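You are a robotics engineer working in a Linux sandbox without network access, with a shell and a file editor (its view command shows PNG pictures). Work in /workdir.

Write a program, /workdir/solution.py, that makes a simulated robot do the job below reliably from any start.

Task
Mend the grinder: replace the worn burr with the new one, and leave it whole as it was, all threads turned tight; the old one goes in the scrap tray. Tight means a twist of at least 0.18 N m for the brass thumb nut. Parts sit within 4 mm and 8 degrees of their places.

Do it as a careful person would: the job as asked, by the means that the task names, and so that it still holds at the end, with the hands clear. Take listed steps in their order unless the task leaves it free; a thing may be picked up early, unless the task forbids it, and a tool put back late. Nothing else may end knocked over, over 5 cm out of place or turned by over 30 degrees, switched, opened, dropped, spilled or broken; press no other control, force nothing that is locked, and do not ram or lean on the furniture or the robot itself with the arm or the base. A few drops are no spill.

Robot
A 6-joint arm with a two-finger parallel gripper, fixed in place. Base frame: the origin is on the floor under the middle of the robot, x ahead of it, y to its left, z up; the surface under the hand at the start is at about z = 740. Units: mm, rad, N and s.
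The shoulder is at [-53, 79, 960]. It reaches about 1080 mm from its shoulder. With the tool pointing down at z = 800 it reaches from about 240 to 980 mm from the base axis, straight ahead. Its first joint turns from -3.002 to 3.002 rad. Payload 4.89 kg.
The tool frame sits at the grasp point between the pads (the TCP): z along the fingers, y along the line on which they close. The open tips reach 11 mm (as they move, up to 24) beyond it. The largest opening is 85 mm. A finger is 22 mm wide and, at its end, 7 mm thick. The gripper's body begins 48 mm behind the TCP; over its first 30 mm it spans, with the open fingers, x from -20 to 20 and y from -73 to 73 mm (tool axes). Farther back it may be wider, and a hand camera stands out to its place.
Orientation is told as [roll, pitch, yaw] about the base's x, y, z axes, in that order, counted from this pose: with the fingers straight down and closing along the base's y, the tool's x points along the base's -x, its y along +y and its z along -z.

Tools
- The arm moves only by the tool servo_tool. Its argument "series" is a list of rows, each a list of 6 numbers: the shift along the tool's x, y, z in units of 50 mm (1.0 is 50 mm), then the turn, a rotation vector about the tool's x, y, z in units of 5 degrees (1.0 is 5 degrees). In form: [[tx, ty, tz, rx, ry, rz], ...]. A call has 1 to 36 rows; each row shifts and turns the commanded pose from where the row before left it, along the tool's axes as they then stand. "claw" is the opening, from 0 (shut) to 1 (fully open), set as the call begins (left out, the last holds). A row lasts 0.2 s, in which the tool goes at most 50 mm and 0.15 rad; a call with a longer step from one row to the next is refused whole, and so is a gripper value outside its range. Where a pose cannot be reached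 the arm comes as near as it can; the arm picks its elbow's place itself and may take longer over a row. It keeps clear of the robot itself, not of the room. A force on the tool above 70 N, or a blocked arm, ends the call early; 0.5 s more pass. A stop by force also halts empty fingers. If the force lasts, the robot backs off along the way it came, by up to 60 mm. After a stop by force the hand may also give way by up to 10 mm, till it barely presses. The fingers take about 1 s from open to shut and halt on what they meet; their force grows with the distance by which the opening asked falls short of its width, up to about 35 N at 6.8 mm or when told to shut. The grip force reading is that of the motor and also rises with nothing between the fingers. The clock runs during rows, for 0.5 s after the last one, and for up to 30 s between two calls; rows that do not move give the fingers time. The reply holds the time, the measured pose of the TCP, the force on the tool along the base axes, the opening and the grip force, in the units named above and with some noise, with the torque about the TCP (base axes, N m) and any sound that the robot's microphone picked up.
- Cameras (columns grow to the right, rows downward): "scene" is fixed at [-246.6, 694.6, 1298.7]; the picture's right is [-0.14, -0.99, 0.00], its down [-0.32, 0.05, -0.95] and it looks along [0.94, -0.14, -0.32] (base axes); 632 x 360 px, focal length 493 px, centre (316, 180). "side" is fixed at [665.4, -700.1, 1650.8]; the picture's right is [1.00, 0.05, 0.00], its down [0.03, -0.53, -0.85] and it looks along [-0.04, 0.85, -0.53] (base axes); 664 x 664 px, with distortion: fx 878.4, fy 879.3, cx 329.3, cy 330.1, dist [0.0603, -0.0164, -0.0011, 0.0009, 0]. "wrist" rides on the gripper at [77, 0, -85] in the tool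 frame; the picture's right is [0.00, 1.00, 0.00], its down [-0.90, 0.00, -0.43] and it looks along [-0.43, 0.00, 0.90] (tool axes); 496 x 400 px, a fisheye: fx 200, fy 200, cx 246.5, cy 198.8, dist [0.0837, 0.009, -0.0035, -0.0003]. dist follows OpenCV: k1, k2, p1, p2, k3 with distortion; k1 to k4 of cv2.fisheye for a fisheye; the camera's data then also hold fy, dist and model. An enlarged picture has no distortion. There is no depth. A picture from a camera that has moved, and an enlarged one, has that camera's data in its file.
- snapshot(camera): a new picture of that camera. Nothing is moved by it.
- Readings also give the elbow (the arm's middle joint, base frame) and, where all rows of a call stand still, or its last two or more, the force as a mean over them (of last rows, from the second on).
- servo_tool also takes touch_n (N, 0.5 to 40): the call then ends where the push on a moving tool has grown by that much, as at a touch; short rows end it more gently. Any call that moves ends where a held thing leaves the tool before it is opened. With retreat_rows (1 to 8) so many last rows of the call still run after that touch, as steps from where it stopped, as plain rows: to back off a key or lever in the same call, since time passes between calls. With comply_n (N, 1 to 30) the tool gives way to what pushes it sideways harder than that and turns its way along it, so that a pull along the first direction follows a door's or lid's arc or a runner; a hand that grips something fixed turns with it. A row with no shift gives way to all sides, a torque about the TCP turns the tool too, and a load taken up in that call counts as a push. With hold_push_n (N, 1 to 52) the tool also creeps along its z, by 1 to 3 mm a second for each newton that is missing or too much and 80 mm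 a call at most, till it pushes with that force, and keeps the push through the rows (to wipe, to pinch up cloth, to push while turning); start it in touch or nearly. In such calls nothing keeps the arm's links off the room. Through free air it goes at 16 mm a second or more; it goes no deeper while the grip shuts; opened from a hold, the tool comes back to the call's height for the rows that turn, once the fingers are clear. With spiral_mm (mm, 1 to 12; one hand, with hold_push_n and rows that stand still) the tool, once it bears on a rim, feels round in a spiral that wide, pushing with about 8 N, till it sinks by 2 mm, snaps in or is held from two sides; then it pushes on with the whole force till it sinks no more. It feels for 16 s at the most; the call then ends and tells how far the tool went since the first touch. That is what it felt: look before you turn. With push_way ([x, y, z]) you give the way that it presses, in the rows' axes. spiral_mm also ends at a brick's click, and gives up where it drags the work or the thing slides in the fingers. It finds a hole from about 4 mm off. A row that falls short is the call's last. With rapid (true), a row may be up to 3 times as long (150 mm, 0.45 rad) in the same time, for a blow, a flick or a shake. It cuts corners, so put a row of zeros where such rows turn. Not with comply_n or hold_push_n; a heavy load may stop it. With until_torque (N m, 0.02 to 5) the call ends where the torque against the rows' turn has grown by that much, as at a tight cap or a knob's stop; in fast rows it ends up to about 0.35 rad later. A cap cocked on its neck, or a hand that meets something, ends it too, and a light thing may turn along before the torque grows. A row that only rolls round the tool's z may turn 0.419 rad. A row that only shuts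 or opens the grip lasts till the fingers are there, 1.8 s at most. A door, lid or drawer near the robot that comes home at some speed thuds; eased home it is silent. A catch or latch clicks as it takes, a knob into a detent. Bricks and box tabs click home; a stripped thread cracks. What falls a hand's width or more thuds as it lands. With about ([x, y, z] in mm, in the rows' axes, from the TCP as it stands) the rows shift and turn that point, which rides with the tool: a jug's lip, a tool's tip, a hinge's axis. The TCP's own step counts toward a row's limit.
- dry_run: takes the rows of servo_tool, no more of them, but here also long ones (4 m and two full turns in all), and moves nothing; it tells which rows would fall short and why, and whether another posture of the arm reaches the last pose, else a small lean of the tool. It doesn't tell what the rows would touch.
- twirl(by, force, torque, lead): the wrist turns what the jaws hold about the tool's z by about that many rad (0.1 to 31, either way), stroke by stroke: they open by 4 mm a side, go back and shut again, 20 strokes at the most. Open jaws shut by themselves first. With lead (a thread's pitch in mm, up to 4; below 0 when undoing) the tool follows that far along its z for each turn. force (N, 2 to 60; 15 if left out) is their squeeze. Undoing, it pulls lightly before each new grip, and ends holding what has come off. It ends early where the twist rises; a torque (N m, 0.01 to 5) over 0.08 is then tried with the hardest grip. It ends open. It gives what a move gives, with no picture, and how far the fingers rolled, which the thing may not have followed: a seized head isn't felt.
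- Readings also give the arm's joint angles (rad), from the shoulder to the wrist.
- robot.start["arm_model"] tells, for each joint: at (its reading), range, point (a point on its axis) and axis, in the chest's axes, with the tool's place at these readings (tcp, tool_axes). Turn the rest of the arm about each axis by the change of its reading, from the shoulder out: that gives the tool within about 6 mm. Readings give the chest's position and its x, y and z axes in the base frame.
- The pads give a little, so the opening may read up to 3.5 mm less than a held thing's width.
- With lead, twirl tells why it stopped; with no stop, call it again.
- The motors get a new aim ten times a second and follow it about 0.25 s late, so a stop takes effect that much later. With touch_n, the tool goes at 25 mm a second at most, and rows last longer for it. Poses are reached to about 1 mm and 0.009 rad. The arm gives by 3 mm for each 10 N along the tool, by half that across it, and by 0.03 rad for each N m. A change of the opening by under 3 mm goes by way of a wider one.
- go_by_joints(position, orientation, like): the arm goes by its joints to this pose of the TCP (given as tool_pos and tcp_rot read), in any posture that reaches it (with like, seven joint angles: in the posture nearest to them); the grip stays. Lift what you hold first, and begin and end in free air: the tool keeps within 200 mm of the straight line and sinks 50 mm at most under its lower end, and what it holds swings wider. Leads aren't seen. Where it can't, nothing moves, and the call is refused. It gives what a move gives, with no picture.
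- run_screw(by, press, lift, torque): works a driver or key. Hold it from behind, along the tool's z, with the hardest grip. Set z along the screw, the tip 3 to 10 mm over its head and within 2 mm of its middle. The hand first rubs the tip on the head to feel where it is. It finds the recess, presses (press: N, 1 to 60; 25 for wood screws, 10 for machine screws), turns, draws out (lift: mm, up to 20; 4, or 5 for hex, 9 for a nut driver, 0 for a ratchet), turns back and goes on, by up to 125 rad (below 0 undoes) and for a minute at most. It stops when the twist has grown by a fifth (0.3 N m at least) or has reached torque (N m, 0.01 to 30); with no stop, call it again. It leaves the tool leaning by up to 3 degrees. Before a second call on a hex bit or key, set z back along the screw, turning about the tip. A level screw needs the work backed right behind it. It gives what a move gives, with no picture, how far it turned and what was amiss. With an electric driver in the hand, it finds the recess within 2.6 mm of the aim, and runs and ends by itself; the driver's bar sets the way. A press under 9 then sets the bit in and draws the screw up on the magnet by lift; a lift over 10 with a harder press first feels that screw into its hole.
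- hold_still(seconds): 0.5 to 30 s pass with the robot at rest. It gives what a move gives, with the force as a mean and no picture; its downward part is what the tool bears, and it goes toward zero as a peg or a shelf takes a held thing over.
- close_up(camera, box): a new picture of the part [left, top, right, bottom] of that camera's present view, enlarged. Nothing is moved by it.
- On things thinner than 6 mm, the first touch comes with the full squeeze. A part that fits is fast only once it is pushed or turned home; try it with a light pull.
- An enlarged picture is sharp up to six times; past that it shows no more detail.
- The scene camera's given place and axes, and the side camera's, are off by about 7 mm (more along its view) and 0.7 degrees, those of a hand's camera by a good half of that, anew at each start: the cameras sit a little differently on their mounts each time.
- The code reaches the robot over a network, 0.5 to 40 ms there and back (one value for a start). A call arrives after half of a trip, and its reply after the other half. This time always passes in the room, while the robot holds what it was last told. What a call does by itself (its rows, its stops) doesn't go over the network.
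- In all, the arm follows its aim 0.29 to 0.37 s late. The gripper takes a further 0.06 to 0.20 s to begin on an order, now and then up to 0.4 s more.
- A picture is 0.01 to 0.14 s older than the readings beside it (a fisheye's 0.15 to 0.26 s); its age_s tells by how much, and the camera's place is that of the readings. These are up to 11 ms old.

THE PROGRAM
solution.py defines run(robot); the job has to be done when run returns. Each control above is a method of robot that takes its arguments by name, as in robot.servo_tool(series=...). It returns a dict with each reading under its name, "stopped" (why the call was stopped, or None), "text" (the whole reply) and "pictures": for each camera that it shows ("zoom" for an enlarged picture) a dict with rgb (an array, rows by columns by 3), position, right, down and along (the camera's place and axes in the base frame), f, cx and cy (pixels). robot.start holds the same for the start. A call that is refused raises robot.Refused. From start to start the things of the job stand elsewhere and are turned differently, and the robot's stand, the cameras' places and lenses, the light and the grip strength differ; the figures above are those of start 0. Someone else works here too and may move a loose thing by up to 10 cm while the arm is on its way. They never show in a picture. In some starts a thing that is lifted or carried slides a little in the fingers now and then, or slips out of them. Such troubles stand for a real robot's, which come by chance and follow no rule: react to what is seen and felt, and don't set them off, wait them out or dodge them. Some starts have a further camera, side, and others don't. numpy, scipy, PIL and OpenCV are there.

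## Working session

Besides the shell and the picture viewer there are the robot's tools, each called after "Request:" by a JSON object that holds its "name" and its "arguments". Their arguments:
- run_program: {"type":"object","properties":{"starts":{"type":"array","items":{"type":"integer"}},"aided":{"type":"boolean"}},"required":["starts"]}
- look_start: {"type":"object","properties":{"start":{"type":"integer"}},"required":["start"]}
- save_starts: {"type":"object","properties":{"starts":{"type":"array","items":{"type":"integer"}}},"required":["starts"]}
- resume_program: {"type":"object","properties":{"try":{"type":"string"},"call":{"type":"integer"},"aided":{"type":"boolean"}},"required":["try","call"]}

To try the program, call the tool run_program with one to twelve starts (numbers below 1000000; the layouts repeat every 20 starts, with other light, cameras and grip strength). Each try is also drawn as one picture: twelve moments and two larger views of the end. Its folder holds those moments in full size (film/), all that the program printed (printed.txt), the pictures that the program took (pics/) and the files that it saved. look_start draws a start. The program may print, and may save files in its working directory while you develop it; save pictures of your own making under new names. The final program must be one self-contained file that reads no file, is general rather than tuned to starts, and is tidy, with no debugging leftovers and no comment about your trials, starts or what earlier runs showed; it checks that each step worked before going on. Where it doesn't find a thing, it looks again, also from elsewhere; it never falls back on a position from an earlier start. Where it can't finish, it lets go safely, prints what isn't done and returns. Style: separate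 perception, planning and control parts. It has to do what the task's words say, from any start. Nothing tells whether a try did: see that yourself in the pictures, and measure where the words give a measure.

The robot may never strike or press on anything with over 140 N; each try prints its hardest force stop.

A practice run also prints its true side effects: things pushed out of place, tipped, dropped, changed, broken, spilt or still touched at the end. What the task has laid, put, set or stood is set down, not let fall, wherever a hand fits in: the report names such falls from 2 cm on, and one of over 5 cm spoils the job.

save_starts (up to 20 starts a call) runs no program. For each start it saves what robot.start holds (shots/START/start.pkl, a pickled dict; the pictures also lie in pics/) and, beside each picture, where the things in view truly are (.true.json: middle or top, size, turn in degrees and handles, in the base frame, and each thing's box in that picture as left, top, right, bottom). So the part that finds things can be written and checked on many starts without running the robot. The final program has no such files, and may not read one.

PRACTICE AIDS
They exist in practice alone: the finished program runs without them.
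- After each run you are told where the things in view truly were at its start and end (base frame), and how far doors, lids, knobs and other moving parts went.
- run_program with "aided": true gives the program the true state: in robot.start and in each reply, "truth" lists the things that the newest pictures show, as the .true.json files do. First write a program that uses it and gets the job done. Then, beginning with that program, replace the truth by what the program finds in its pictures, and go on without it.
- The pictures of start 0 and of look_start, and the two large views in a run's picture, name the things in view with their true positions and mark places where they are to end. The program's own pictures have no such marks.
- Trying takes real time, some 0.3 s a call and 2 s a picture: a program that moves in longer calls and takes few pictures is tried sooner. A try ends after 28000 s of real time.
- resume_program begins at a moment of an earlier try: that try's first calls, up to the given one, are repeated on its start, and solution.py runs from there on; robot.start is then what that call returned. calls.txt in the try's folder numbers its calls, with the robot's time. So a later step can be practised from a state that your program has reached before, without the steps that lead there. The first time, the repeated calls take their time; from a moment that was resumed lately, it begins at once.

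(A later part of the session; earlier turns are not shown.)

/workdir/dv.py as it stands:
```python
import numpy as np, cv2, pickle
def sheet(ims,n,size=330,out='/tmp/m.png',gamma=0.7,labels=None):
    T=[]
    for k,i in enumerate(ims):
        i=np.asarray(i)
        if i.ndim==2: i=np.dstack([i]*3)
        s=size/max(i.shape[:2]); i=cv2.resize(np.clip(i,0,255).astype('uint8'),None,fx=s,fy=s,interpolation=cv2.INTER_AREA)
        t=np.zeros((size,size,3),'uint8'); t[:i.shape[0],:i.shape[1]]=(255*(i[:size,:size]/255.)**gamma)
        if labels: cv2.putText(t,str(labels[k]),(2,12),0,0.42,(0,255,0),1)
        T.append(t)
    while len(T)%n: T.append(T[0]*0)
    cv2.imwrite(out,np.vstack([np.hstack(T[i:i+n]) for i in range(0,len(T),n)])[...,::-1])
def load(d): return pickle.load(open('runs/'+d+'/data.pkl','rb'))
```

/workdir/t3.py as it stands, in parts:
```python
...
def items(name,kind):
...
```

```bash
cd /workdir && cat aided.py && cat base.py && cat pt.py && cat t6.py
```

```text
import numpy as np, cv2, time, pickle
from scipy.spatial.transform import Rotation as Rot
np.set_printoptions(precision=2, suppress=True, linewidth=200)
R0=np.diag([-1.,1,-1]); Z=np.array([0,0,1.]); T=740.
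LOG=open('log.txt','w')
def log(*a): print(*a,file=LOG,flush=True)
def rpy2R(r): return Rot.from_euler('xyz',r).as_matrix()@R0
def down(yaw,pitch=0,roll=0): return rpy2R([roll,pitch,yaw])
def A(*a): return np.array(a,float)
def tip(w): return 24.3-(57.15-np.sqrt(57.15**2-(w/2-5.3)**2))
def project(c,P):
    Q=(P-c['position'])@np.array([c['right'],c['down'],c['along']]).T
    if c.get('model')=='fisheye':
        r=np.hypot(Q[:,0],Q[:,1]); th=np.arctan2(r,Q[:,2]); k=c['dist']
        td=th*(1+k[0]*th**2+k[1]*th**4+k[2]*th**6+k[3]*th**8)
        xy=Q[:,:2]*(td/np.maximum(r,1e-9))[:,None]
    else: xy=Q[:,:2]/Q[:,2:]
    return xy*[c['f'],c.get('fy',c['f'])]+[c['cx'],c['cy']]
DATA=[]
class Arm:
    def __init__(s,robot):
        s.robot=robot; s.take(robot.start); s.anchor(); s.truth={}; s.note(robot.start)
    def note(s,r):
        for t in r.get('truth',[]):
            if 'centre' in t or t['name'] not in s.truth: s.truth[t['name']]=t
    def anchor(s): s.cp,s.cR=s.p.copy(),s.R.copy()
    def take(s,r):
        s.r=r; s.p=np.array(r['tool_pos'],float); s.R=rpy2R(r['tcp_rot']); s.F=np.array(r.get('mean force',r['contact_force'])); s.T=np.array(r['ft_torque']); s.w=r['width']
    def show(s,tag=''):
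        r=s.r
        extra=[l[:200] for l in r['text'].split('\n') if l.split(':')[0] not in ('time_s','tool_pos','tcp_rot','contact_force','ft_torque','width','grasp_force','joint angles','elbow','chest position','chest axes',"joints allow a turn about the tool's z of")]
        log(tag,'t',r.get('time_s'),'p',r.get('tool_pos'),'r',r.get('tcp_rot'),'F',r.get('contact_force'),'T',r.get('ft_torque'),'w',r.get('width'),r.get('grasp_force'),extra)
    def rows(s,p,R,step=45,ang=0.14):
        rv=Rot.from_matrix(s.cR.T@R).as_rotvec(); d=p-s.cp
        n=max(1,int(np.ceil(max(np.linalg.norm(d)/step,np.linalg.norm(rv)/ang))))
        out=[];Rk=s.cR
        nd=int(np.clip(np.linalg.norm(d)/0.3,1,n)); nr=int(np.clip(np.linalg.norm(rv)/0.01,1,n))
        for k in range(n):
            r=rv/nr*(k<nr)
            out.append(list(Rk.T@d/nd/50*(k<nd))+list(r/np.radians(5)))
            Rk=Rk@Rot.from_rotvec(r).as_matrix()
        return [[float(x) for x in r] for r in out]
    def servo(s,rows,tag='',**kw):
        p0,R0_=s.cp.copy(),s.cR.copy()
        s.take(s.robot.servo_tool(series=rows,**kw)); s.show(tag)
        for r in rows:
            s.cp=s.cp+s.cR@np.array(r[:3])*50; s.cR=s.cR@Rot.from_rotvec(np.radians(5)*np.array(r[3:])).as_matrix()
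        if s.r['stopped'] and "row's line" in s.r['stopped'] and np.linalg.norm(s.cp-p0)>0.5:
            d=(s.cp-p0)/np.linalg.norm(s.cp-p0); s.cp=p0+d*((s.p-p0)@d)
        elif s.r['stopped'] or 'hold_push_n' in kw or 'comply_n' in kw: s.anchor()
    def move(s,p,R=None,step=45,ang=0.14,still=0,**kw):
        R=s.cR if R is None else R
        rows=s.rows(np.array(p,float),R,step,ang)+[[0.]*6]*still
        while rows:
            s.servo(rows[:36],tag='mv->%s'%np.array(p,float),**kw); rows=rows[36:]
            if s.r['stopped']: break
        return s.r['stopped']
    def fine(s,p,R=None):
        R=s.cR if R is None else R
        s.move(p,R,step=10,still=1)
        for i in range(3):
            e=(p-s.p); er=Rot.from_matrix(R@s.R.T).as_rotvec()
            if np.hypot(*e[:2])<0.5 and np.linalg.norm(er)<0.007: break
            s.cp=s.cp-0.7*e; s.cR=Rot.from_rotvec(-0.7*er).as_matrix()@s.cR
            s.move(p,R,still=1)
    def grip(s,w,n=1): s.servo([[0.]*6]*n,tag='grip %g'%w,claw=float(np.clip(w/85,0,1)))
    def snap(s,tag,c='wrist'):
        r=s.robot.snapshot(camera=c); s.note(r); pic=r['pictures'][c]
        DATA.append(dict(tag=tag,pic=pic,p=s.p,R=s.R,w=s.w,truth=r.get('truth'))); return pic
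    def zoom(s,tag,P,half):
        M=np.array([[0,1,0],[-.9,0,-.43],[-.43,0,.9]])@s.R.T
        pic=dict(s.robot.start['pictures']['wrist']) if 'wrist' in s.robot.start.get('pictures',{}) else dict(f=200.,cx=246.5,cy=198.8,model='fisheye',dist=[0.0837, 0.009, -0.0035, -0.0003])
        pic.update(position=s.p+s.R@A(77,0,-85),right=M[0],down=M[1],along=M[2])
        u=project(pic,np.array(P,float)[None])[0]
        d=np.linalg.norm(np.array(P)-pic['position']); h=half*pic['f']/d
        box=[max(0,u[0]-h),max(0,u[1]-h),min(496,u[0]+h),min(400,u[1]+h)]
        r=s.robot.close_up(camera='wrist',box=[int(round(b)) for b in box]); s.note(r)
        DATA.append(dict(tag=tag,pic=r['pictures']['zoom'],p=s.p,R=s.R,w=s.w,truth=r.get('truth')))
        log('ZOOM',tag,[(t['name'],t.get('centre'),t.get('yaw'),t.get('tilt')) for t in r.get('truth',[]) if t['name']==NAMES.get(tag.split()[0])])
NAMES=dict(lid='grinder lid',hopper='grinder hopper',carrier='ring carrier',nut='brass thumb nut',auger='bean auger',worn='worn burr',new='new burr')
#            seat  tipz  width open  radius height  offset
PARTS=dict(lid=(218,12,23,45,51,28,0),hopper=(140,67,4,26,50,85,48.2),carrier=(117,25,44,62,50,35,0),nut=(151,4,28,44,14,15,0),auger=(139,2,21.4,38,12,12,0),worn=(115,3,36,47,18,24,0),new=(115,3,36,47,18,24,0))
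def run(robot):
    try: job(robot)
    finally: pickle.dump(DATA,open('data.pkl','wb'))
def job(robot):
    a=Arm(robot)
    t=a.truth['ring carrier']; G=A(*t['centre'][:2],0); gy=np.radians(t['yaw']); ex=A(np.cos(gy),np.sin(gy),0); ey=A(-np.sin(gy),np.cos(gy),0); Y=gy+np.pi/2
    B=A(*a.truth['new burr']['centre'][:2],0)
    a.move(G-ey*150+1150*Z,down(Y)); a.snap('overview')
    a.move(G-ex*100+1150*Z,down(Y)); a.snap('overview')
    for dy,pi,ro,h,off in [(0,0,0,1040,0),(1.5,0,0,1040,0),(1.5,0,0.3,1080,0),(0,-0.35,0,1040,0),(-1.5,0,0,1040,30),(-1.5,0.2,0,1100,0),(0,0,0,1120,40)]:
        R=down(Y+dy,pi,ro); a.move(G+968*Z-R[:,2]*(h-968)+R[:,1]*off,R,still=2); a.zoom('lid calib',G+968*Z,65)
    spots={}; cand=[G+ex*x+ey*y for x,y in [(160,-60),(160,-200),(20,-230),(-130,-200),(-170,-70),(290,-130),(-260,-170)]]
    cand=[c for c in cand if np.linalg.norm(c-B)>110]
    for n,c in zip(['hopper','lid','carrier','nut','auger'],cand): spots[n]=c
    yaws=dict(lid=Y,hopper=Y,carrier=Y,nut=Y,auger=Y+np.pi/6,worn=Y,new=Y)
    def tcp(n,xy,bottom,R): 
        p=PARTS[n]; return xy*[1,1,0]+Z*(bottom+p[1]+tip(p[2]))-R[:,1]*p[6]
    def travel(p,R,h,**kw):
        if a.cp[2]<h-1: a.move(a.cp*[1,1,0]+h*Z,step=30)
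        a.move(p*[1,1,0]+h*Z,R,step=30,**kw)
    def look(n,xy,bottom,h,R):
        p=PARTS[n]; top=bottom+p[5]
        P=xy+Z*(top+(65 if p[4]>20 else 50))-R[:,0]*25
        travel(P,R,max(h,P[2]),claw=1.); a.move(P,still=2)
        a.zoom(n+' look',xy+Z*(top-p[5]/3),p[4]*1.25+10)
        t=a.truth[NAMES[n]]; return A(*t['centre'][:2],0)
    def pick(n,xy,bottom,R):
        p=PARTS[n]; P=tcp(n,xy,bottom,R)
        a.move(P*[1,1,0]+Z*a.cp[2],R,claw=p[3]/85)
        a.fine(P+Z*(p[5]-p[1]+6),R)
        a.move(P,step=4,touch_n=6); a.grip(0)
    def inhand(n):
        p=PARTS[n]; a.zoom(n+' held',a.p+a.R[:,2]*(tip(p[2])+p[1]-p[5]*0.7)+a.R[:,1]*p[6],p[4]*1.25+10)
    def put(n,xy,h,R,floor=T):
        P=tcp(n,xy,floor,R); travel(P,R,h); inhand(n); a.move(P+Z*12,step=25); a.move(P-Z*8,step=2,touch_n=2.5); a.grip(PARTS[n][3]); a.move(P+Z*(PARTS[n][5]-PARTS[n][1]+15),step=20)
    JA="joints allow a turn about the tool's z of"
    def roll(d,first=[],**kw):
        k=int(np.ceil(abs(d)/0.4)); a.servo(first+[[0,0,0,0,0,-d/k/np.radians(5)]]*k,'roll',**kw)
    H=dict(lid=1040,hopper=1030,carrier=975,nut=945,auger=945,worn=945,new=945)
    h=1060
    for n in ['lid','hopper','carrier','nut','auger','worn']:
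        R=down(yaws[n]); bottom=T+PARTS[n][0]
        look(n,G,bottom,h,R); pick(n,G,bottom,R)
        if n=='nut':
            z=a.cp[2]; a.servo([[0,0,0,0,0,-1.5]]*3+[[0]*6]*2,'break')
            turned=0.39
            for k in range(14):
                a.grip(38); roll(-(a.r[JA][0]-0.25),first=[[0,0,(a.cp[2]-(z+turned*1.25/6.283))/50,0,0,0]])
                a.grip(0); z0=a.p[2]
                a.servo(([[0,0,0,0,0,-0.4/np.radians(5)]]*7+[[0,0,-2.8/6.283*1.25/50,0,0,0]])*2+[[0,0,-2.5/50,0,0,0]]+[[0]*6]*3,'stroke'); turned+=5.6
                log('PULL',turned,a.p[2]-z0,a.F)
                if a.p[2]-z0>2.2:
                    if not a.move(a.cp+Z*4,step=2,touch_n=6): break
        a.move(a.cp+Z*10,step=3,still=2); inhand(n)
        assert not a.move(a.cp*[1,1,0]+Z*H[n],step=6,touch_n=12)
        if n=='nut': roll(-(a.r[JA][0]+a.r[JA][1])/2)
        if n=='worn':
            t=a.truth['scrap tray']; C=A(*t.get('centre',t.get('top'))[:2],0)
            travel(C-ey*60-ex*40,R,945); a.snap('tray'); a.zoom('tray',C+755*Z,100)
            put(n,C-ex*25-ey*20,850,R,T+4); h=945
        else: put(n,spots[n],H[n],R); h=H[n]
    travel(G-ex*0,down(Y),945,claw=1.); a.move(G+950*Z+ey*25,still=2); a.zoom('shaft',G+885*Z,25)
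    a.move(G+1000*Z+ey*25,still=2); a.zoom('collar',G+865*Z,60); a.snap('bare')
    spots['new']=B
    for n in ['new','auger','nut','carrier','hopper','lid']:
        R=down(yaws[n]); p=PARTS[n]
        if n=='new':
            d=B-G; u,v=d@ex,d@ey
            R=down(Y+(-np.pi/2 if u<-95 and abs(v)<100 else (np.pi/2 if v>100 and u>-95 else 0)))
        xy=look(n,spots[n],T,h,R)
        if np.linalg.norm(xy-spots[n])>15: log('MOVED',n,xy,spots[n]); xy=look(n,xy,T,0,R)
        pick(n,xy,T,R); a.move(a.cp+Z*10,step=3,still=2); inhand(n)
        R=down(yaws[n]); P=tcp(n,G,T+p[0],R)
        travel(P,R,H[n]); h=max(H[n],T+p[0]+p[5]+45)
        entry=dict(new=46,auger=22,nut=10,carrier=49,hopper=26,lid=7)[n]
        a.fine(P+Z*(entry+5),R); inhand(n)
        if n!='nut':
            a.move(P-Z*4,step=2,touch_n=5); log('SEAT',n,a.p-P)
            if a.p[2]-P[2]>3:
                a.servo([[0]*6]*3,'spiral',hold_push_n=8,spiral_mm=4); a.move(a.cp*[1,1,0]+Z*(P[2]-4),step=2,touch_n=5); log('SEAT2',n,a.p-P)
            a.grip(p[3])
        else:
            a.move(P,step=1,touch_n=3); log('SEAT',n,a.p-P)
            a.servo([[0,0,0,0,0,-1.5]]*16+[[0]*6]*2,'back',hold_push_n=4)
            a.servo([[0,0,0,0,0,1.6]]*32+[[0]*6]*2,'start',hold_push_n=4,until_torque=0.15)
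            c=a.cp.copy(); a.move(c+Z*3,still=3); log('PULL',a.p-c,a.F); a.move(c+Z*1)
            for k in range(12):
                z=a.p[2]; log('LEFT',z-P[2])
                if z-P[2]<1.8: break
                a.grip(38); roll(-(a.r[JA][1]+0.25)); a.move(G+Z*z); a.grip(0)
                a.servo(([[0,0,0,0,0,0.4/np.radians(5)]]*7+[[0,0,2.8/6.283*1.25/50,0,0,0]])*2+[[0]*6]*2,'stroke',until_torque=0.15)
                if a.r['stopped']: break
            a.grip(38); roll(-(a.r[JA][1]+0.25))
            for k in range(3):
                a.take(robot.twirl(by=31,force=20,lead=1.25,torque=0.3)); a.show('twirl'); a.anchor()
                if 'stopped' in a.r['text']: break
        a.move(a.cp+Z*(p[5]-p[1]+12),step=10)
        if n=='nut': roll(-(a.r[JA][0]+a.r[JA][1])/2)
        look(n,G,T+p[0],0,R)
    a.move(a.cp+60*Z)
import numpy as np, cv2, time, pickle
from scipy.spatial.transform import Rotation as Rot
np.set_printoptions(precision=2, suppress=True, linewidth=200)
R0=np.diag([-1.,1,-1]); Z=np.array([0,0,1.]); T=740.
LOG=open('log.txt','w')
def log(*a): print(*a,file=LOG,flush=True)
def rpy2R(r): return Rot.from_euler('xyz',r).as_matrix()@R0
def down(yaw,pitch=0,roll=0): return rpy2R([roll,pitch,yaw])
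def A(*a): return np.array(a,float)
def tip(w): return 24.3-(57.15-np.sqrt(57.15**2-(w/2-5.3)**2))
def project(c,P):
    Q=(P-c['position'])@np.array([c['right'],c['down'],c['along']]).T
    if c.get('model')=='fisheye':
        r=np.hypot(Q[:,0],Q[:,1]); th=np.arctan2(r,Q[:,2]); k=c['dist']
        td=th*(1+k[0]*th**2+k[1]*th**4+k[2]*th**6+k[3]*th**8)
        xy=Q[:,:2]*(td/np.maximum(r,1e-9))[:,None]
    else: xy=Q[:,:2]/Q[:,2:]
    return xy*[c['f'],c.get('fy',c['f'])]+[c['cx'],c['cy']]
DATA=[]
class Arm:
    def __init__(s,robot):
        s.robot=robot; s.take(robot.start); s.anchor(); s.truth={}; s.note(robot.start)
    def note(s,r):
        for t in r.get('truth',[]):
            if 'centre' in t or t['name'] not in s.truth: s.truth[t['name']]=t
    def anchor(s): s.cp,s.cR=s.p.copy(),s.R.copy()
    def take(s,r):
        s.r=r; s.p=np.array(r['tool_pos'],float); s.R=rpy2R(r['tcp_rot']); s.F=np.array(r.get('mean force',r['contact_force'])); s.T=np.array(r['ft_torque']); s.w=r['width']
    def show(s,tag=''):
        r=s.r
        extra=[l[:200] for l in r['text'].split('\n') if l.split(':')[0] not in ('time_s','tool_pos','tcp_rot','contact_force','ft_torque','width','grasp_force','joint angles','elbow','chest position','chest axes',"joints allow a turn about the tool's z of")]
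        log(tag,'t',r.get('time_s'),'p',r.get('tool_pos'),'r',r.get('tcp_rot'),'F',r.get('contact_force'),'T',r.get('ft_torque'),'w',r.get('width'),r.get('grasp_force'),extra)
    def rows(s,p,R,step=45,ang=0.14):
        rv=Rot.from_matrix(s.cR.T@R).as_rotvec(); d=p-s.cp
        n=max(1,int(np.ceil(max(np.linalg.norm(d)/step,np.linalg.norm(rv)/ang))))
        out=[];Rk=s.cR
        nd=int(np.clip(np.linalg.norm(d)/0.3,1,n)); nr=int(np.clip(np.linalg.norm(rv)/0.01,1,n))
        for k in range(n):
            r=rv/nr*(k<nr)
            out.append(list(Rk.T@d/nd/50*(k<nd))+list(r/np.radians(5)))
            Rk=Rk@Rot.from_rotvec(r).as_matrix()
        return [[float(x) for x in r] for r in out]
    def servo(s,rows,tag='',**kw):
        p0,R0_=s.cp.copy(),s.cR.copy()
        s.take(s.robot.servo_tool(series=rows,**kw)); s.show(tag)
        for r in rows:
            s.cp=s.cp+s.cR@np.array(r[:3])*50; s.cR=s.cR@Rot.from_rotvec(np.radians(5)*np.array(r[3:])).as_matrix()
        if s.r['stopped'] and "row's line" in s.r['stopped'] and np.linalg.norm(s.cp-p0)>0.5:
            d=(s.cp-p0)/np.linalg.norm(s.cp-p0); s.cp=p0+d*((s.p-p0)@d)
        elif s.r['stopped'] or 'hold_push_n' in kw or 'comply_n' in kw: s.anchor()
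    def move(s,p,R=None,step=45,ang=0.14,still=0,**kw):
        R=s.cR if R is None else R
        rows=s.rows(np.array(p,float),R,step,ang)+[[0.]*6]*still
        while rows:
            s.servo(rows[:36],tag='mv->%s'%np.array(p,float),**kw); rows=rows[36:]
            if s.r['stopped']: break
        return s.r['stopped']
    def fine(s,p,R=None):
        R=s.cR if R is None else R
        s.move(p,R,step=10,still=1)
        for i in range(3):
            e=(p-s.p); er=Rot.from_matrix(R@s.R.T).as_rotvec()
            if np.hypot(*e[:2])<0.5 and np.linalg.norm(er)<0.007: break
            s.cp=s.cp-0.7*e; s.cR=Rot.from_rotvec(-0.7*er).as_matrix()@s.cR
            s.move(p,R,still=1)
    def grip(s,w,n=1): s.servo([[0.]*6]*n,tag='grip %g'%w,claw=float(np.clip(w/85,0,1)))
    def snap(s,tag,c='wrist'):
        r=s.robot.snapshot(camera=c); s.note(r); pic=r['pictures'][c]
        DATA.append(dict(tag=tag,pic=pic,p=s.p,R=s.R,w=s.w,truth=r.get('truth'))); return pic
    def zoom(s,tag,P,half):
        M=np.array([[0,1,0],[-.9,0,-.43],[-.43,0,.9]])@s.R.T
        pic=dict(s.robot.start['pictures']['wrist']) if 'wrist' in s.robot.start.get('pictures',{}) else dict(f=200.,cx=246.5,cy=198.8,model='fisheye',dist=[0.0837, 0.009, -0.0035, -0.0003])
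        pic.update(position=s.p+s.R@A(77,0,-85),right=M[0],down=M[1],along=M[2])
        u=project(pic,np.array(P,float)[None])[0]
        d=np.linalg.norm(np.array(P)-pic['position']); h=half*pic['f']/d
        box=[max(0,u[0]-h),max(0,u[1]-h),min(496,u[0]+h),min(400,u[1]+h)]
        r=s.robot.close_up(camera='wrist',box=[int(round(b)) for b in box]); s.note(r)
        DATA.append(dict(tag=tag,pic=r['pictures']['zoom'],p=s.p,R=s.R,w=s.w,truth=r.get('truth')))
        log('ZOOM',tag,[(t['name'],t.get('centre'),t.get('yaw'),t.get('tilt')) for t in r.get('truth',[]) if t['name']==NAMES.get(tag.split()[0])])
NAMES=dict(lid='grinder lid',hopper='grinder hopper',carrier='ring carrier',nut='brass thumb nut',auger='bean auger',worn='worn burr',new='new burr')
#            seat  tipz  width open  radius height  offset
PARTS=dict(lid=(218,12,23,45,51,28,0),hopper=(140,67,4,26,50,85,48.2),carrier=(117,25,44,62,50,35,0),nut=(151,4,28,44,14,15,0),auger=(139,2,21.4,38,12,12,0),worn=(115,3,36,47,18,24,0),new=(115,3,36,47,18,24,0))
import pickle,sys,time,glob
for f in sorted(glob.glob('/workdir/src/[a-y]_*.py')): exec(compile(open(f).read(),f,'exec'))
from dv import *
np.set_printoptions(precision=2,suppress=True,linewidth=200)
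def draw(view,shape,pose,col=(0,255,0),im=None):
    im=view.rgb.copy() if im is None else im
    p,t=shape.edges(pose,view)
    for u in view.project(pose.apply(p)):
        if np.abs(u).max()<5000: cv2.circle(im,tuple(np.rint(u*16).astype(int)),16,col,-1,cv2.LINE_AA,4)
    return im
def tr(d,n): return [t for t in d['truth'] if t['name']==n][0]
a_=np.radians(25.5); NOM=Pose((76.8,0,-84.4),np.array([[0,1,0],[-np.cos(a_),0,-np.sin(a_)],[-np.sin(a_),0,np.cos(a_)]]).T)
def mk(d,mount=NOM):
    T=Pose(d['p'],d['R']); return View(d['pic'],T,mount,hand_blocks(T,d['w']))
from pt import *
import json
for s in range(20):
    st=pickle.load(open('shots/%d/start.pkl'%s,'rb'))
    G=np.array([t for f in glob.glob('shots/%d/pics/*.true.json'%s) for t in (lambda j:j if isinstance(j,list) else j['things'])(json.load(open(f))) if t['name']=='grinder lid'][0]['centre'])
    print(s,{c:[int(apart(p,G)) for p in spot_red_body([View(pic)],740)] for c,pic in st['pictures'].items()},end='; ')
print()
for name in ['013_start%d'%s for s in (1,2,4,9,15,16)]+['016_start5']:
    D=load(name); t=tr(D[0],'grinder lid'); G=np.array(t['centre'][:2]+[740.]); t0=time.time()
    O=[mk(d) for d in D if d['tag']=='overview']
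    c=spot_red_body(O[:1],740)[0]
    q,g=find_fixture(GRINDER_BODY,O,c,square(70,5),5,np.radians(np.arange(0,360,7.5))); t1=time.time()
    V=[mk(d) for d in D if d['tag']=='lid calib']
    mount,lid=calibrate(V,g@Pose(UP*218),NOM); t2=time.time()
    O=[mk(d,mount) for d in D if d['tag']=='overview']
    S=Scene(); S.grinder=Pose.level(at_height(lid.p,740),g.yaw); S.table=TableMap(O,S.grinder.p)
    tray,card=find_tray_and_card(O,S); t3=time.time()
    print(name,'red',(c-G)[:2],'body %.2f'%q,(g.p-G)[:2],round(np.degrees(g.yaw)-t['yaw'],1),'lid',lid.p-G,'%.2f'%support(LID.shape,lid,V),'tray',tray and ((tray.p-tr(D[0],'scrap tray')['top'])[:2],round(support(TRAY,tray,O),2)),'card',card and (S.grinder.local(card.p)[:2],round(np.degrees(wrap(card.yaw-g.yaw))),round(support(CARD,card,O),2)),np.diff([t0,t1,t2,t3]))
    ims=globals().get('ims',[])
    im=O[-1].rgb.copy()
    for sh,p in((TRAY,tray),(CARD,card),(GRINDER_BODY,g)):
        if p: draw(O[-1],sh,p,im=im)
    ims+=[im,S.table.bare*150+(S.table._to_edge>0)*80]
sheet(ims,6,size=310)
```

```bash
cd /workdir && cat dv.py mont.py mk.sh; ls runs | tr '\n' ' '; ls runs/016_start5 runs/016_start5/pics; python3 - <<'E'
import pickle
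st=pickle.load(open('shots/0/start.pkl','rb'))
for k,v in st.items():
    if k not in('pictures','text'): print(k,':',v)
print({k:(v if k!='rgb' else v.shape) for k,v in st['pictures']['wrist'].items()})
E
```

```text
import numpy as np, cv2, pickle
def sheet(ims,n,size=330,out='/tmp/m.png',gamma=0.7,labels=None):
    T=[]
    for k,i in enumerate(ims):
        i=np.asarray(i)
        if i.ndim==2: i=np.dstack([i]*3)
        s=size/max(i.shape[:2]); i=cv2.resize(np.clip(i,0,255).astype('uint8'),None,fx=s,fy=s,interpolation=cv2.INTER_AREA)
        t=np.zeros((size,size,3),'uint8'); t[:i.shape[0],:i.shape[1]]=(255*(i[:size,:size]/255.)**gamma)
        if labels: cv2.putText(t,str(labels[k]),(2,12),0,0.42,(0,255,0),1)
        T.append(t)
    while len(T)%n: T.append(T[0]*0)
    cv2.imwrite(out,np.vstack([np.hstack(T[i:i+n]) for i in range(0,len(T),n)])[...,::-1])
def load(d): return pickle.load(open('runs/'+d+'/data.pkl','rb'))
import sys,numpy as np
from PIL import Image,ImageDraw
def mont(files,n,out,scale=1.0,gamma=1.0,label=True,crop=None):
    ims=[Image.open(f).convert('RGB') for f in files]
    if crop: ims=[i.crop(crop) for i in ims]
    ims=[i.resize((int(i.width*scale),int(i.height*scale)),Image.LANCZOS) for i in ims]
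    w=max(i.width for i in ims);h=max(i.height for i in ims)
    M=Image.new('RGB',(w*n,h*((len(ims)+n-1)//n)))
    for k,i in enumerate(ims):
        i=Image.fromarray((255*(np.array(i)/255.)**gamma).astype('uint8'))
        if label: ImageDraw.Draw(i).text((2,2),'/'.join(files[k].split('/')[-3::2]),fill=(0,255,0))
        M.paste(i,(w*(k%n),h*(k//n)))
    M.save(out)
if __name__=='__main__':
    mont(sys.argv[4:],int(sys.argv[1]),'/tmp/m.png',float(sys.argv[2]),float(sys.argv[3]))
#!/bin/bash
cat lib0.py - > solution.py
002_start1 003_start1 004_start1 005_start1 006_start1 007_start1 008_start1 009_start1 010_start1 011_start1 012_start1 012_start3 012_start4 013_start1 013_start15 013_start16 013_start2 013_start4 013_start9 014_start1 014_start10 014_start16 014_start17 014_start21 014_start36 014_start7 014_start9 016_start5 runs/016_start5:
calls.txt
data.pkl
film
film.png
log.txt
pics
printed.txt
solution.py

runs/016_start5/pics:
000_scene.json
000_scene.png
000_side.json
000_side.png
000_wrist.json
000_wrist.png
002_wrist.json
002_wrist.png
003_zoom.json
003_zoom.png
004_zoom.json
004_zoom.png
005_zoom.json
005_zoom.png
006_zoom.json
006_zoom.png
009_wrist.json
009_wrist.png
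010_zoom.json
010_zoom.png
011_zoom.json
011_zoom.png
012_zoom.json
012_zoom.png
013_zoom.json
013_zoom.png
015_wrist.json
015_wrist.png
016_zoom.json
016_zoom.png
017_zoom.json
017_zoom.png
018_zoom.json
018_zoom.png
019_zoom.json
019_zoom.png
022_zoom.json
022_zoom.png
024_zoom.json
024_zoom.png
026_zoom.json
026_zoom.png
028_zoom.json
028_zoom.png
030_zoom.json
030_zoom.png
033_zoom.json
033_zoom.png
036_zoom.json
036_zoom.png
039_zoom.json
039_zoom.png
041_zoom.json
041_zoom.png
044_zoom.json
044_zoom.png
046_zoom.json
046_zoom.png
049_zoom.json
049_zoom.png
051_zoom.json
051_zoom.png
054_zoom.json
054_zoom.png
058_zoom.json
058_zoom.png
061_zoom.json
061_zoom.png
066_zoom.json
066_zoom.png
071_zoom.json
071_zoom.png
076_zoom.json
076_zoom.png
stopped : None
time_s : 0.0
tool_pos : [236.6, 487.5, 1168.6]
tcp_rot : [0.0, 0.0, 0.0]
contact_force : [-0.1, -0.2, -0.1]
ft_torque : [0.02, 0.03, 0.02]
width : 85.2
grasp_force : 0.0
joint angles : [0.962, 0.023, 0.0, 1.482, 1.504, 1.571, 0.962]
elbow : [56.2, 13.1, 1384.8]
chest position : [0.1, 0.0, 959.9]
chest axes : [[1.0, 0.0, 0.0], [0.0, 1.0, 0.0], [0.0, 0.0, 1.0]]
arm_model : {'at': [0.96203, 0.02286, 0.0, 1.48213, 1.50482, 1.5708, 0.96203], 'range': [[-2.96706, 2.96706], [-1.65806, 1.95477], [0.0, 0.0], [0.03491, 2.86234], [-1.15192, 4.76475], [-2.96706, 2.96706], [-3.05433, 3.05433]], 'point': [[60.0, 0.0, 0.0], [-53.2, 78.9, 0.0], [-53.2, 78.9, 0.0], [59.8, 12.0, 424.9], [283.5, 332.8, 450.7], [179.3, 405.5, 450.7], [236.5, 487.5, 350.7]], 'axis': [[0.0, 0.0, 1.0], [-0.8203, 0.5719, 0.0], [0.0, 0.0, 0.0], [-0.8203, 0.5719, 0.0], [0.8203, -0.5719, 0.0], [-0.5719, -0.8203, 0.0], [0.0, 0.0, -1.0]], 'slides': [False, False, False, False, False, False, False], 'tcp': [236.5, 487.5, 208.7], 'tool_axes': [[-1.0, 0.0, 0.0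], [0.0, 1.0, 0.0], [0.0, 0.0, -1.0]]}
{'position': array([ 160.1,  486.8, 1253. ]), 'right': array([ 9.e-04,  1.e+00, -1.e-04]), 'down': array([ 9.029e-01, -7.000e-04,  4.299e-01]), 'along': array([ 4.299e-01, -5.000e-04, -9.029e-01]), 'f': 200.0, 'cx': 246.5, 'cy': 198.8, 'fy': 200.0, 'dist': array([ 0.0837,  0.009 , -0.0035, -0.0003]), 'model': 'fisheye', 'age_s': 0.202, 'rgb': (400, 496, 3)}
```

View /workdir/start0/pics/000_side.png

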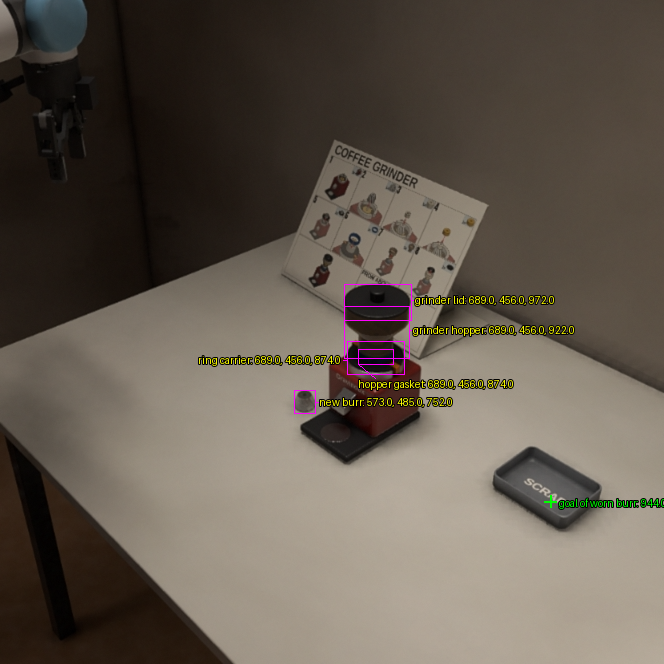

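View /workdir/start0/pics/000_scene.png

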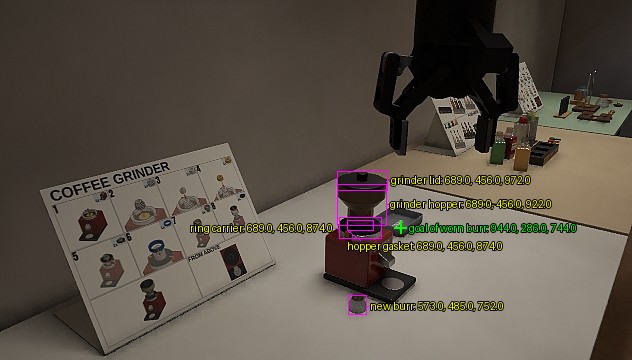

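```bash
cd /workdir && python3 mont.py 5 0.62 0.7 runs/016_start5/pics/0{02,09,15}_wrist.png runs/013_start{1,2,4,9,15,16}/pics/00[1-4]_wrist.png && sed -n '/^def job/,$p' runs/016_start5/solution.py | head -40
```

```text
def job(robot):
    a=Arm(robot)
    t=a.truth['ring carrier']; G=A(*t['centre'][:2],0); Y=np.arctan2(G[1],G[0]); er=A(np.cos(Y),np.sin(Y),0); et=np.cross(Z,er)
    def cu(tag,box,c='wrist'):
        r=robot.close_up(camera=c,box=box); a.note(r)
        DATA.append(dict(tag=tag,pic=r['pictures']['zoom'],p=a.p,R=a.R,w=a.w,truth=r.get('truth'),q=a.r['joint angles'],t=a.r['time_s']))
    for u,v in [(-40,0),(-120,230),(-120,-230)]:
        a.move(G+er*u+et*v+1150*Z,down(Y),still=2); a.snap('overview')
        for b in [(40,10,270,240),(226,10,456,240),(60,150,270,360),(226,150,436,360)]: cu('survey',list(b))
    a.move(G+1040*Z,down(Y))
    for i in range(6):
        cu('settle',[180,150,330,300]); a.take(robot.hold_still(seconds=0.5))
    for dy,pi,ro,h,off in [(0,0,0,1040,0),(1.5,0,0,1040,0),(1.5,0,0.3,1080,0),(0,-0.35,0,1040,0),(-1.5,0,0,1040,30),(-1.5,0.2,0,1100,0),(0,0,0,1120,40),(2.6,0,0,1040,0),(-2.4,0,0,1040,0),(0,0,0,1020,0)]:
        R=down(Y+dy,pi,ro)
        if dy==-2.4: a.move(a.cp,down(Y))
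        a.move(G+968*Z-R[:,2]*(h-968)+R[:,1]*off,R,still=4); a.zoom('lid calib',G+968*Z,65)
    sc=robot.start['pictures']['scene']; d=sc['along']; y0=np.arctan2(d[1],d[0])
    for yaw,w in [(y0,85),(y0,25),(y0+np.pi/2*np.sign(Y-y0),25)]:
        P=G-er*170+900*Z-et*0; a.move(a.cp*[1,1,0]+1100*Z,down(Y)); a.move(P+200*Z,down(Y+(yaw-Y+np.pi/2)%np.pi-np.pi/2),claw=w/85); a.move(P,still=3)
        u=project(sc,(P+90*Z)[None])[0]; cu('hand',[int(u[0]-75),max(0,int(u[1]-75)),int(u[0]+75),int(u[1]+75)],'scene')
    a.move(a.cp+200*Z)
    DATA.append(dict(tag='truth',truth=list(a.truth.values()),model=robot.start['arm_model']))
    log(robot.dry_run(series=[[0,0,1,0,0,0],[-30,0,0,0,0,0]]))
```

View /tmp/m.png

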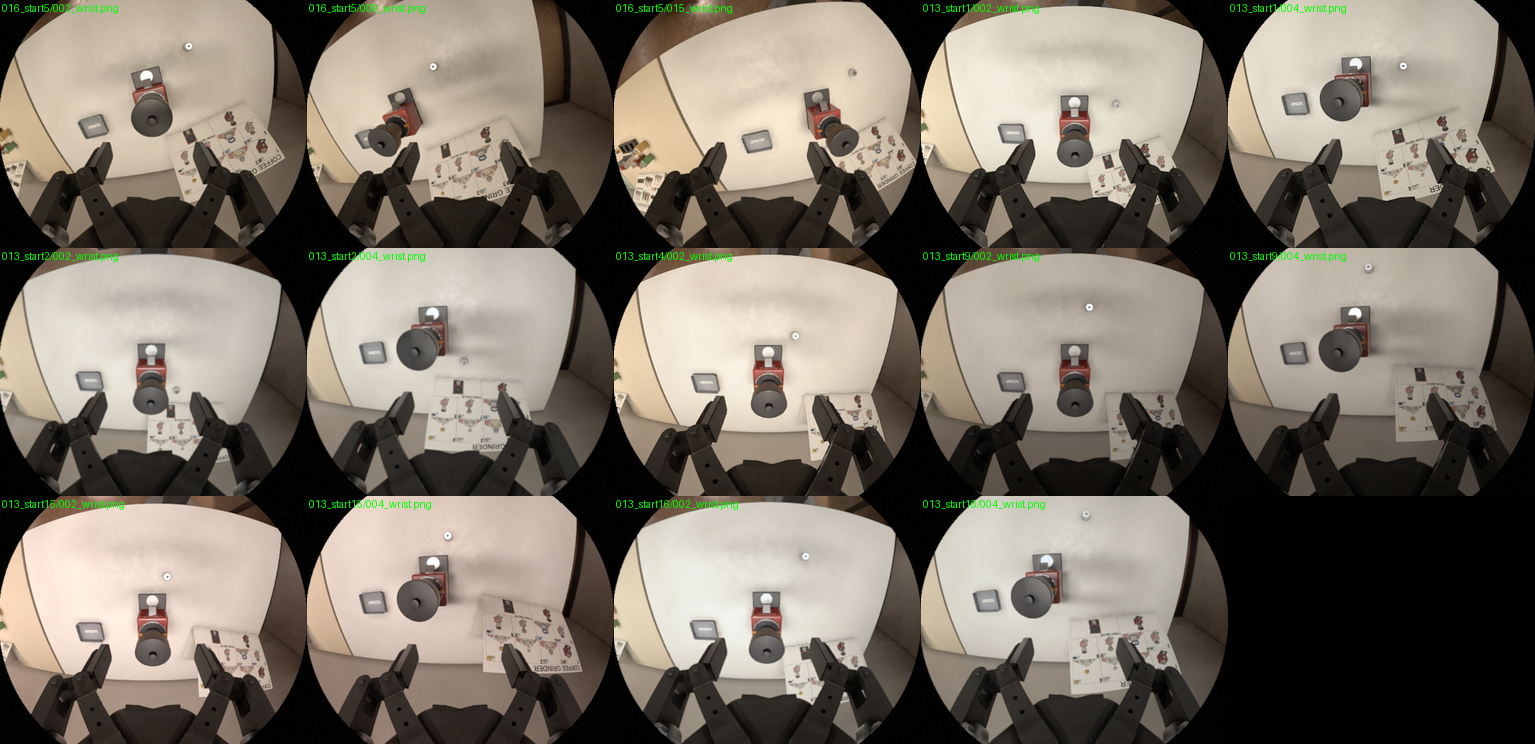

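```bash
cd /workdir && grep -h "^PULL \[" runs/01[34]_*/log.txt | head -14; grep -h "^SEAT" runs/01[34]_*/log.txt | awk '{printf "%s ", $0; if (NR%5==0) print ""}' | sed 's/  */ /g' | head -24; echo; grep -h "^twirl" runs/01*/log.txt | sed 's/.*w [0-9.]* [0-9.]* //' | sed 's/[0-9.]\+/N/g' | sort | uniq -c | sort -rn | head -8; grep -h "^twirl" runs/014_start9/log.txt | cut -c1-420; grep -ho "'stopped[^]]*" runs/01*/log.txt | sed 's/[0-9.]\+/N/g' | cut -c1-230| sort | uniq -c | sort -rn | head -12; grep -h "^grip 0" runs/014_start9/log.txt | sed 's/.* w //' | tr '\n' ';'
```

```text
PULL [0. 0. 0.] [ 0.01 -0.26 -2.42]
PULL [0. 0. 0.] [ 0.5   0.36 -2.4 ]
PULL [0. 0. 0.] [-2.95 -2.33 -1.45]
PULL [0.1 0.  0. ] [ 0.52  0.13 -2.14]
PULL [0. 0. 0.] [-0.14 -2.82 -1.27]
SEAT new [-0.7 0.4 44.43] SEAT2 new [-4.4 2.8 44.33] SEAT auger [ 0.1 -0.5 9.36] SEAT2 auger [ 0.1 0.3 -4.04] SEAT nut [ 0.8 -0.1 6.67] 
SEAT carrier [0.2 0.4 8.39] SEAT2 carrier [ 0. -0.8 1.79] SEAT hopper [ 0.32 -0.82 0.6 ] SEAT lid [ 0.2 0. -0.56] SEAT new [-0.4 0.1 -1.27] 
SEAT auger [ 0.1 0.5 -1.04] SEAT nut [-0.1 1. 7.37] SEAT carrier [-0.2 0. -0.01] SEAT hopper [ 0.72 -1.12 0.8 ] SEAT lid [0.2 0.4 0.64] 
SEAT new [ 0.6 -0.4 0.03] SEAT auger [-0.3 -0.5 10.36] SEAT2 auger [-0.2 -0.4 -0.14] SEAT nut [0.3 0. 8.37] SEAT carrier [-0.2 1.1 0.79] 
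SEAT hopper [ 0.9 -0.2 -0.5] SEAT lid [0.4 0.6 0.34] SEAT new [ 1. 0. -0.27] SEAT auger [ 0. -0.6 22.56] SEAT2 auger [0.8 1.8 0.26] 
SEAT nut [-0.6 -1.1 7.77] SEAT carrier [-0.5 0. -0.81] SEAT hopper [0.22 1.88 0.6 ] SEAT lid [-0.5 0.2 -0.76] SEAT new [ 0.4 0.6 -0.47] 
SEAT auger [-0.4 0. 9.16] SEAT2 auger [ 0.2 1.3 -1.14] SEAT nut [-0.3 -0.1 6.57] 
      2 ['mean force: [N, N, N]', 'fingers rolled: N', 'strokes: N', 'stopped: the twist at the wrist rose to the torque asked for']
      2 ['mean force: [N, N, -N]', 'fingers rolled: N', 'strokes: N', 'stopped: the twist at the wrist rose to the torque asked for']
      2 ['mean force: [-N, N, N]', 'fingers rolled: N', 'strokes: N']
      1 ['mean force: [N, N, N]', 'stops so far: N, the hardest at N N', 'fingers rolled: N', 'strokes: N', 'stopped: the jaws are shut, and hold nothing']
      1 ['mean force: [N, -N, N]', 'fingers rolled: N', 'strokes: N']
      1 ['mean force: [N, -N, -N]', 'fingers rolled: N', 'strokes: N']
      1 ['mean force: [N, -N, -N]', 'fingers rolled: N', 'strokes: N', 'stopped: the twist at the wrist rose to the torque asked for']
      1 ['mean force: [-N, N, -N]', 'fingers rolled: N', 'strokes: N']
     13 'stopped in row N: the force on the tool passed its limit at N N (the readings are from after the stop); the commanded pose is now the measured one'
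      5 'stopped: the twist at the wrist rose to the torque asked for'
      5 'stopped in row N: the held thing left the tool; the commanded pose is now the measured one'
      5 'stopped in row N: it sank and bears again, or is held from two sides; the commanded pose is now the measured one'
      1 'stopped: the jaws are shut, and hold nothing'
      1 'stopped': None, 'text': 'would fall short: row N (row N: joint N at its end (N is at the shoulder); short by N mm and N rad; no clear posture reaches the last pose from here)', 'would fall short': 'row N (row N: joint N at its en
35.6 28.6 ['mean force: [-0.75, -0.42, 4.75]'];35.7 29.7 ['mean force: [-0.78, -0.33, 3.46]'];35.5 29.9 ['mean force: [-0.12, 0.06, 0.05]'];35.6 29.8 ['mean force: [0.06, -0.36, 1.05]'];35.3 30.1 ['mean force: [-0.13, 0.03, -0.16]'];
```

```bash
cd /workdir && python3 - <<'E'
import pickle,glob,json,numpy as np
for s in range(20):
    st=pickle.load(open('shots/%d/start.pkl'%s,'rb'))
    T={t['name']:t for f in glob.glob('shots/%d/pics/*.true.json'%s) for t in (lambda j:j if isinstance(j,list) else j['things'])(json.load(open(f)))}
    g=T['grinder lid']; tr=T.get('scrap tray',{}); c=tr.get('top',tr.get('centre'))
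    print(s,st['tool_pos'],g['centre'][:2],g['yaw'],'tray',c and int(np.hypot(*c[:2])),'burr',T.get('new burr',{}).get('centre'),list(st['pictures']).__len__())
D=pickle.load(open('runs/016_start5/data.pkl','rb'))
print([(d['pic']['rgb'].shape,round(d['pic']['f'])) for d in D[:5]], D[1]['pic'].keys())
E
```

```text
0 [236.6, 487.5, 1168.6] [689.0, 456.0] -45.0 tray 986 burr [573.0, 485.0, 752.0] 3
1 [262.8, 352.4, 1229.8] [583.0, 421.0] -45.0 tray 874 burr [403.0, 489.0, 752.0] 3
2 [313.2, -355.9, 1219.7] [660.0, -15.0] -90.0 tray 785 burr [770.0, 105.0, 752.0] 3
3 [190.6, 434.5, 1205.0] [654.0, 350.0] -45.0 tray 926 burr [594.0, 451.0, 752.0] 3
4 [214.2, 423.2, 1218.0] [654.0, 421.0] -45.0 tray 943 burr [472.0, 385.0, 752.0] 3
5 [338.1, 190.4, 1228.0] [165.0, 660.0] 0.0 tray 857 burr [-13.0, 498.0, 752.0] 3
6 [122.5, 553.7, 1165.1] [619.0, 456.0] -45.0 tray 918 burr [522.0, 527.0, 752.0] 3
7 [527.0, 190.3, 1144.5] [619.0, 527.0] -45.0 tray 943 burr [274.0, 518.0, 752.0] 3
8 [379.6, 296.7, 1152.2] [654.0, 350.0] -45.0 tray 926 burr [516.0, 215.0, 752.0] 3
9 [473.1, 35.7, 1240.1] [548.0, 456.0] -45.0 tray 852 burr [331.0, 313.0, 752.0] 3
10 [472.1, 285.2, 1155.7] [548.0, 456.0] -45.0 tray 852 burr [292.0, 376.0, 752.0] 3
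11 [184.8, 525.7, 1171.1] [583.0, 491.0] -45.0 tray 897 burr [302.0, 560.0, 752.0] 3
12 [471.7, -45.4, 1246.7] [548.0, 456.0] -45.0 tray 852 burr [619.0, 589.0, 752.0] 3
13 [500.9, 251.4, 1165.9] [654.0, 421.0] -45.0 tray 943 burr [742.0, 546.0, 752.0] 3
14 [397.9, -318.6, 1232.7] [660.0, -165.0] -90.0 tray 857 burr [556.0, -47.0, 752.0] 3
15 [362.2, 306.3, 1237.7] [619.0, 385.0] -45.0 tray 899 burr [449.0, 296.0, 752.0] 3
16 [403.8, 325.9, 1242.9] [689.0, 386.0] -45.0 tray 968 burr [406.0, 308.0, 752.0] 3
17 [55.4, 471.0, 1199.6] [583.0, 491.0] -45.0 tray 897 burr [292.0, 436.0, 752.0] 3
18 [552.0, -97.7, 1205.5] [660.0, -15.0] -90.0 tray 785 burr [625.0, 288.0, 752.0] 3
19 [553.5, 86.1, 1173.4] [619.0, 456.0] -45.0 tray 918 burr [516.0, 502.0, 752.0] 3
[((400, 496, 3), 200), ((496, 496, 3), 204), ((496, 496, 3), 204), ((496, 496, 3), 297), ((496, 496, 3), 293)] dict_keys(['position', 'right', 'down', 'along', 'f', 'cx', 'cy', 'age_s', 'rgb'])
```

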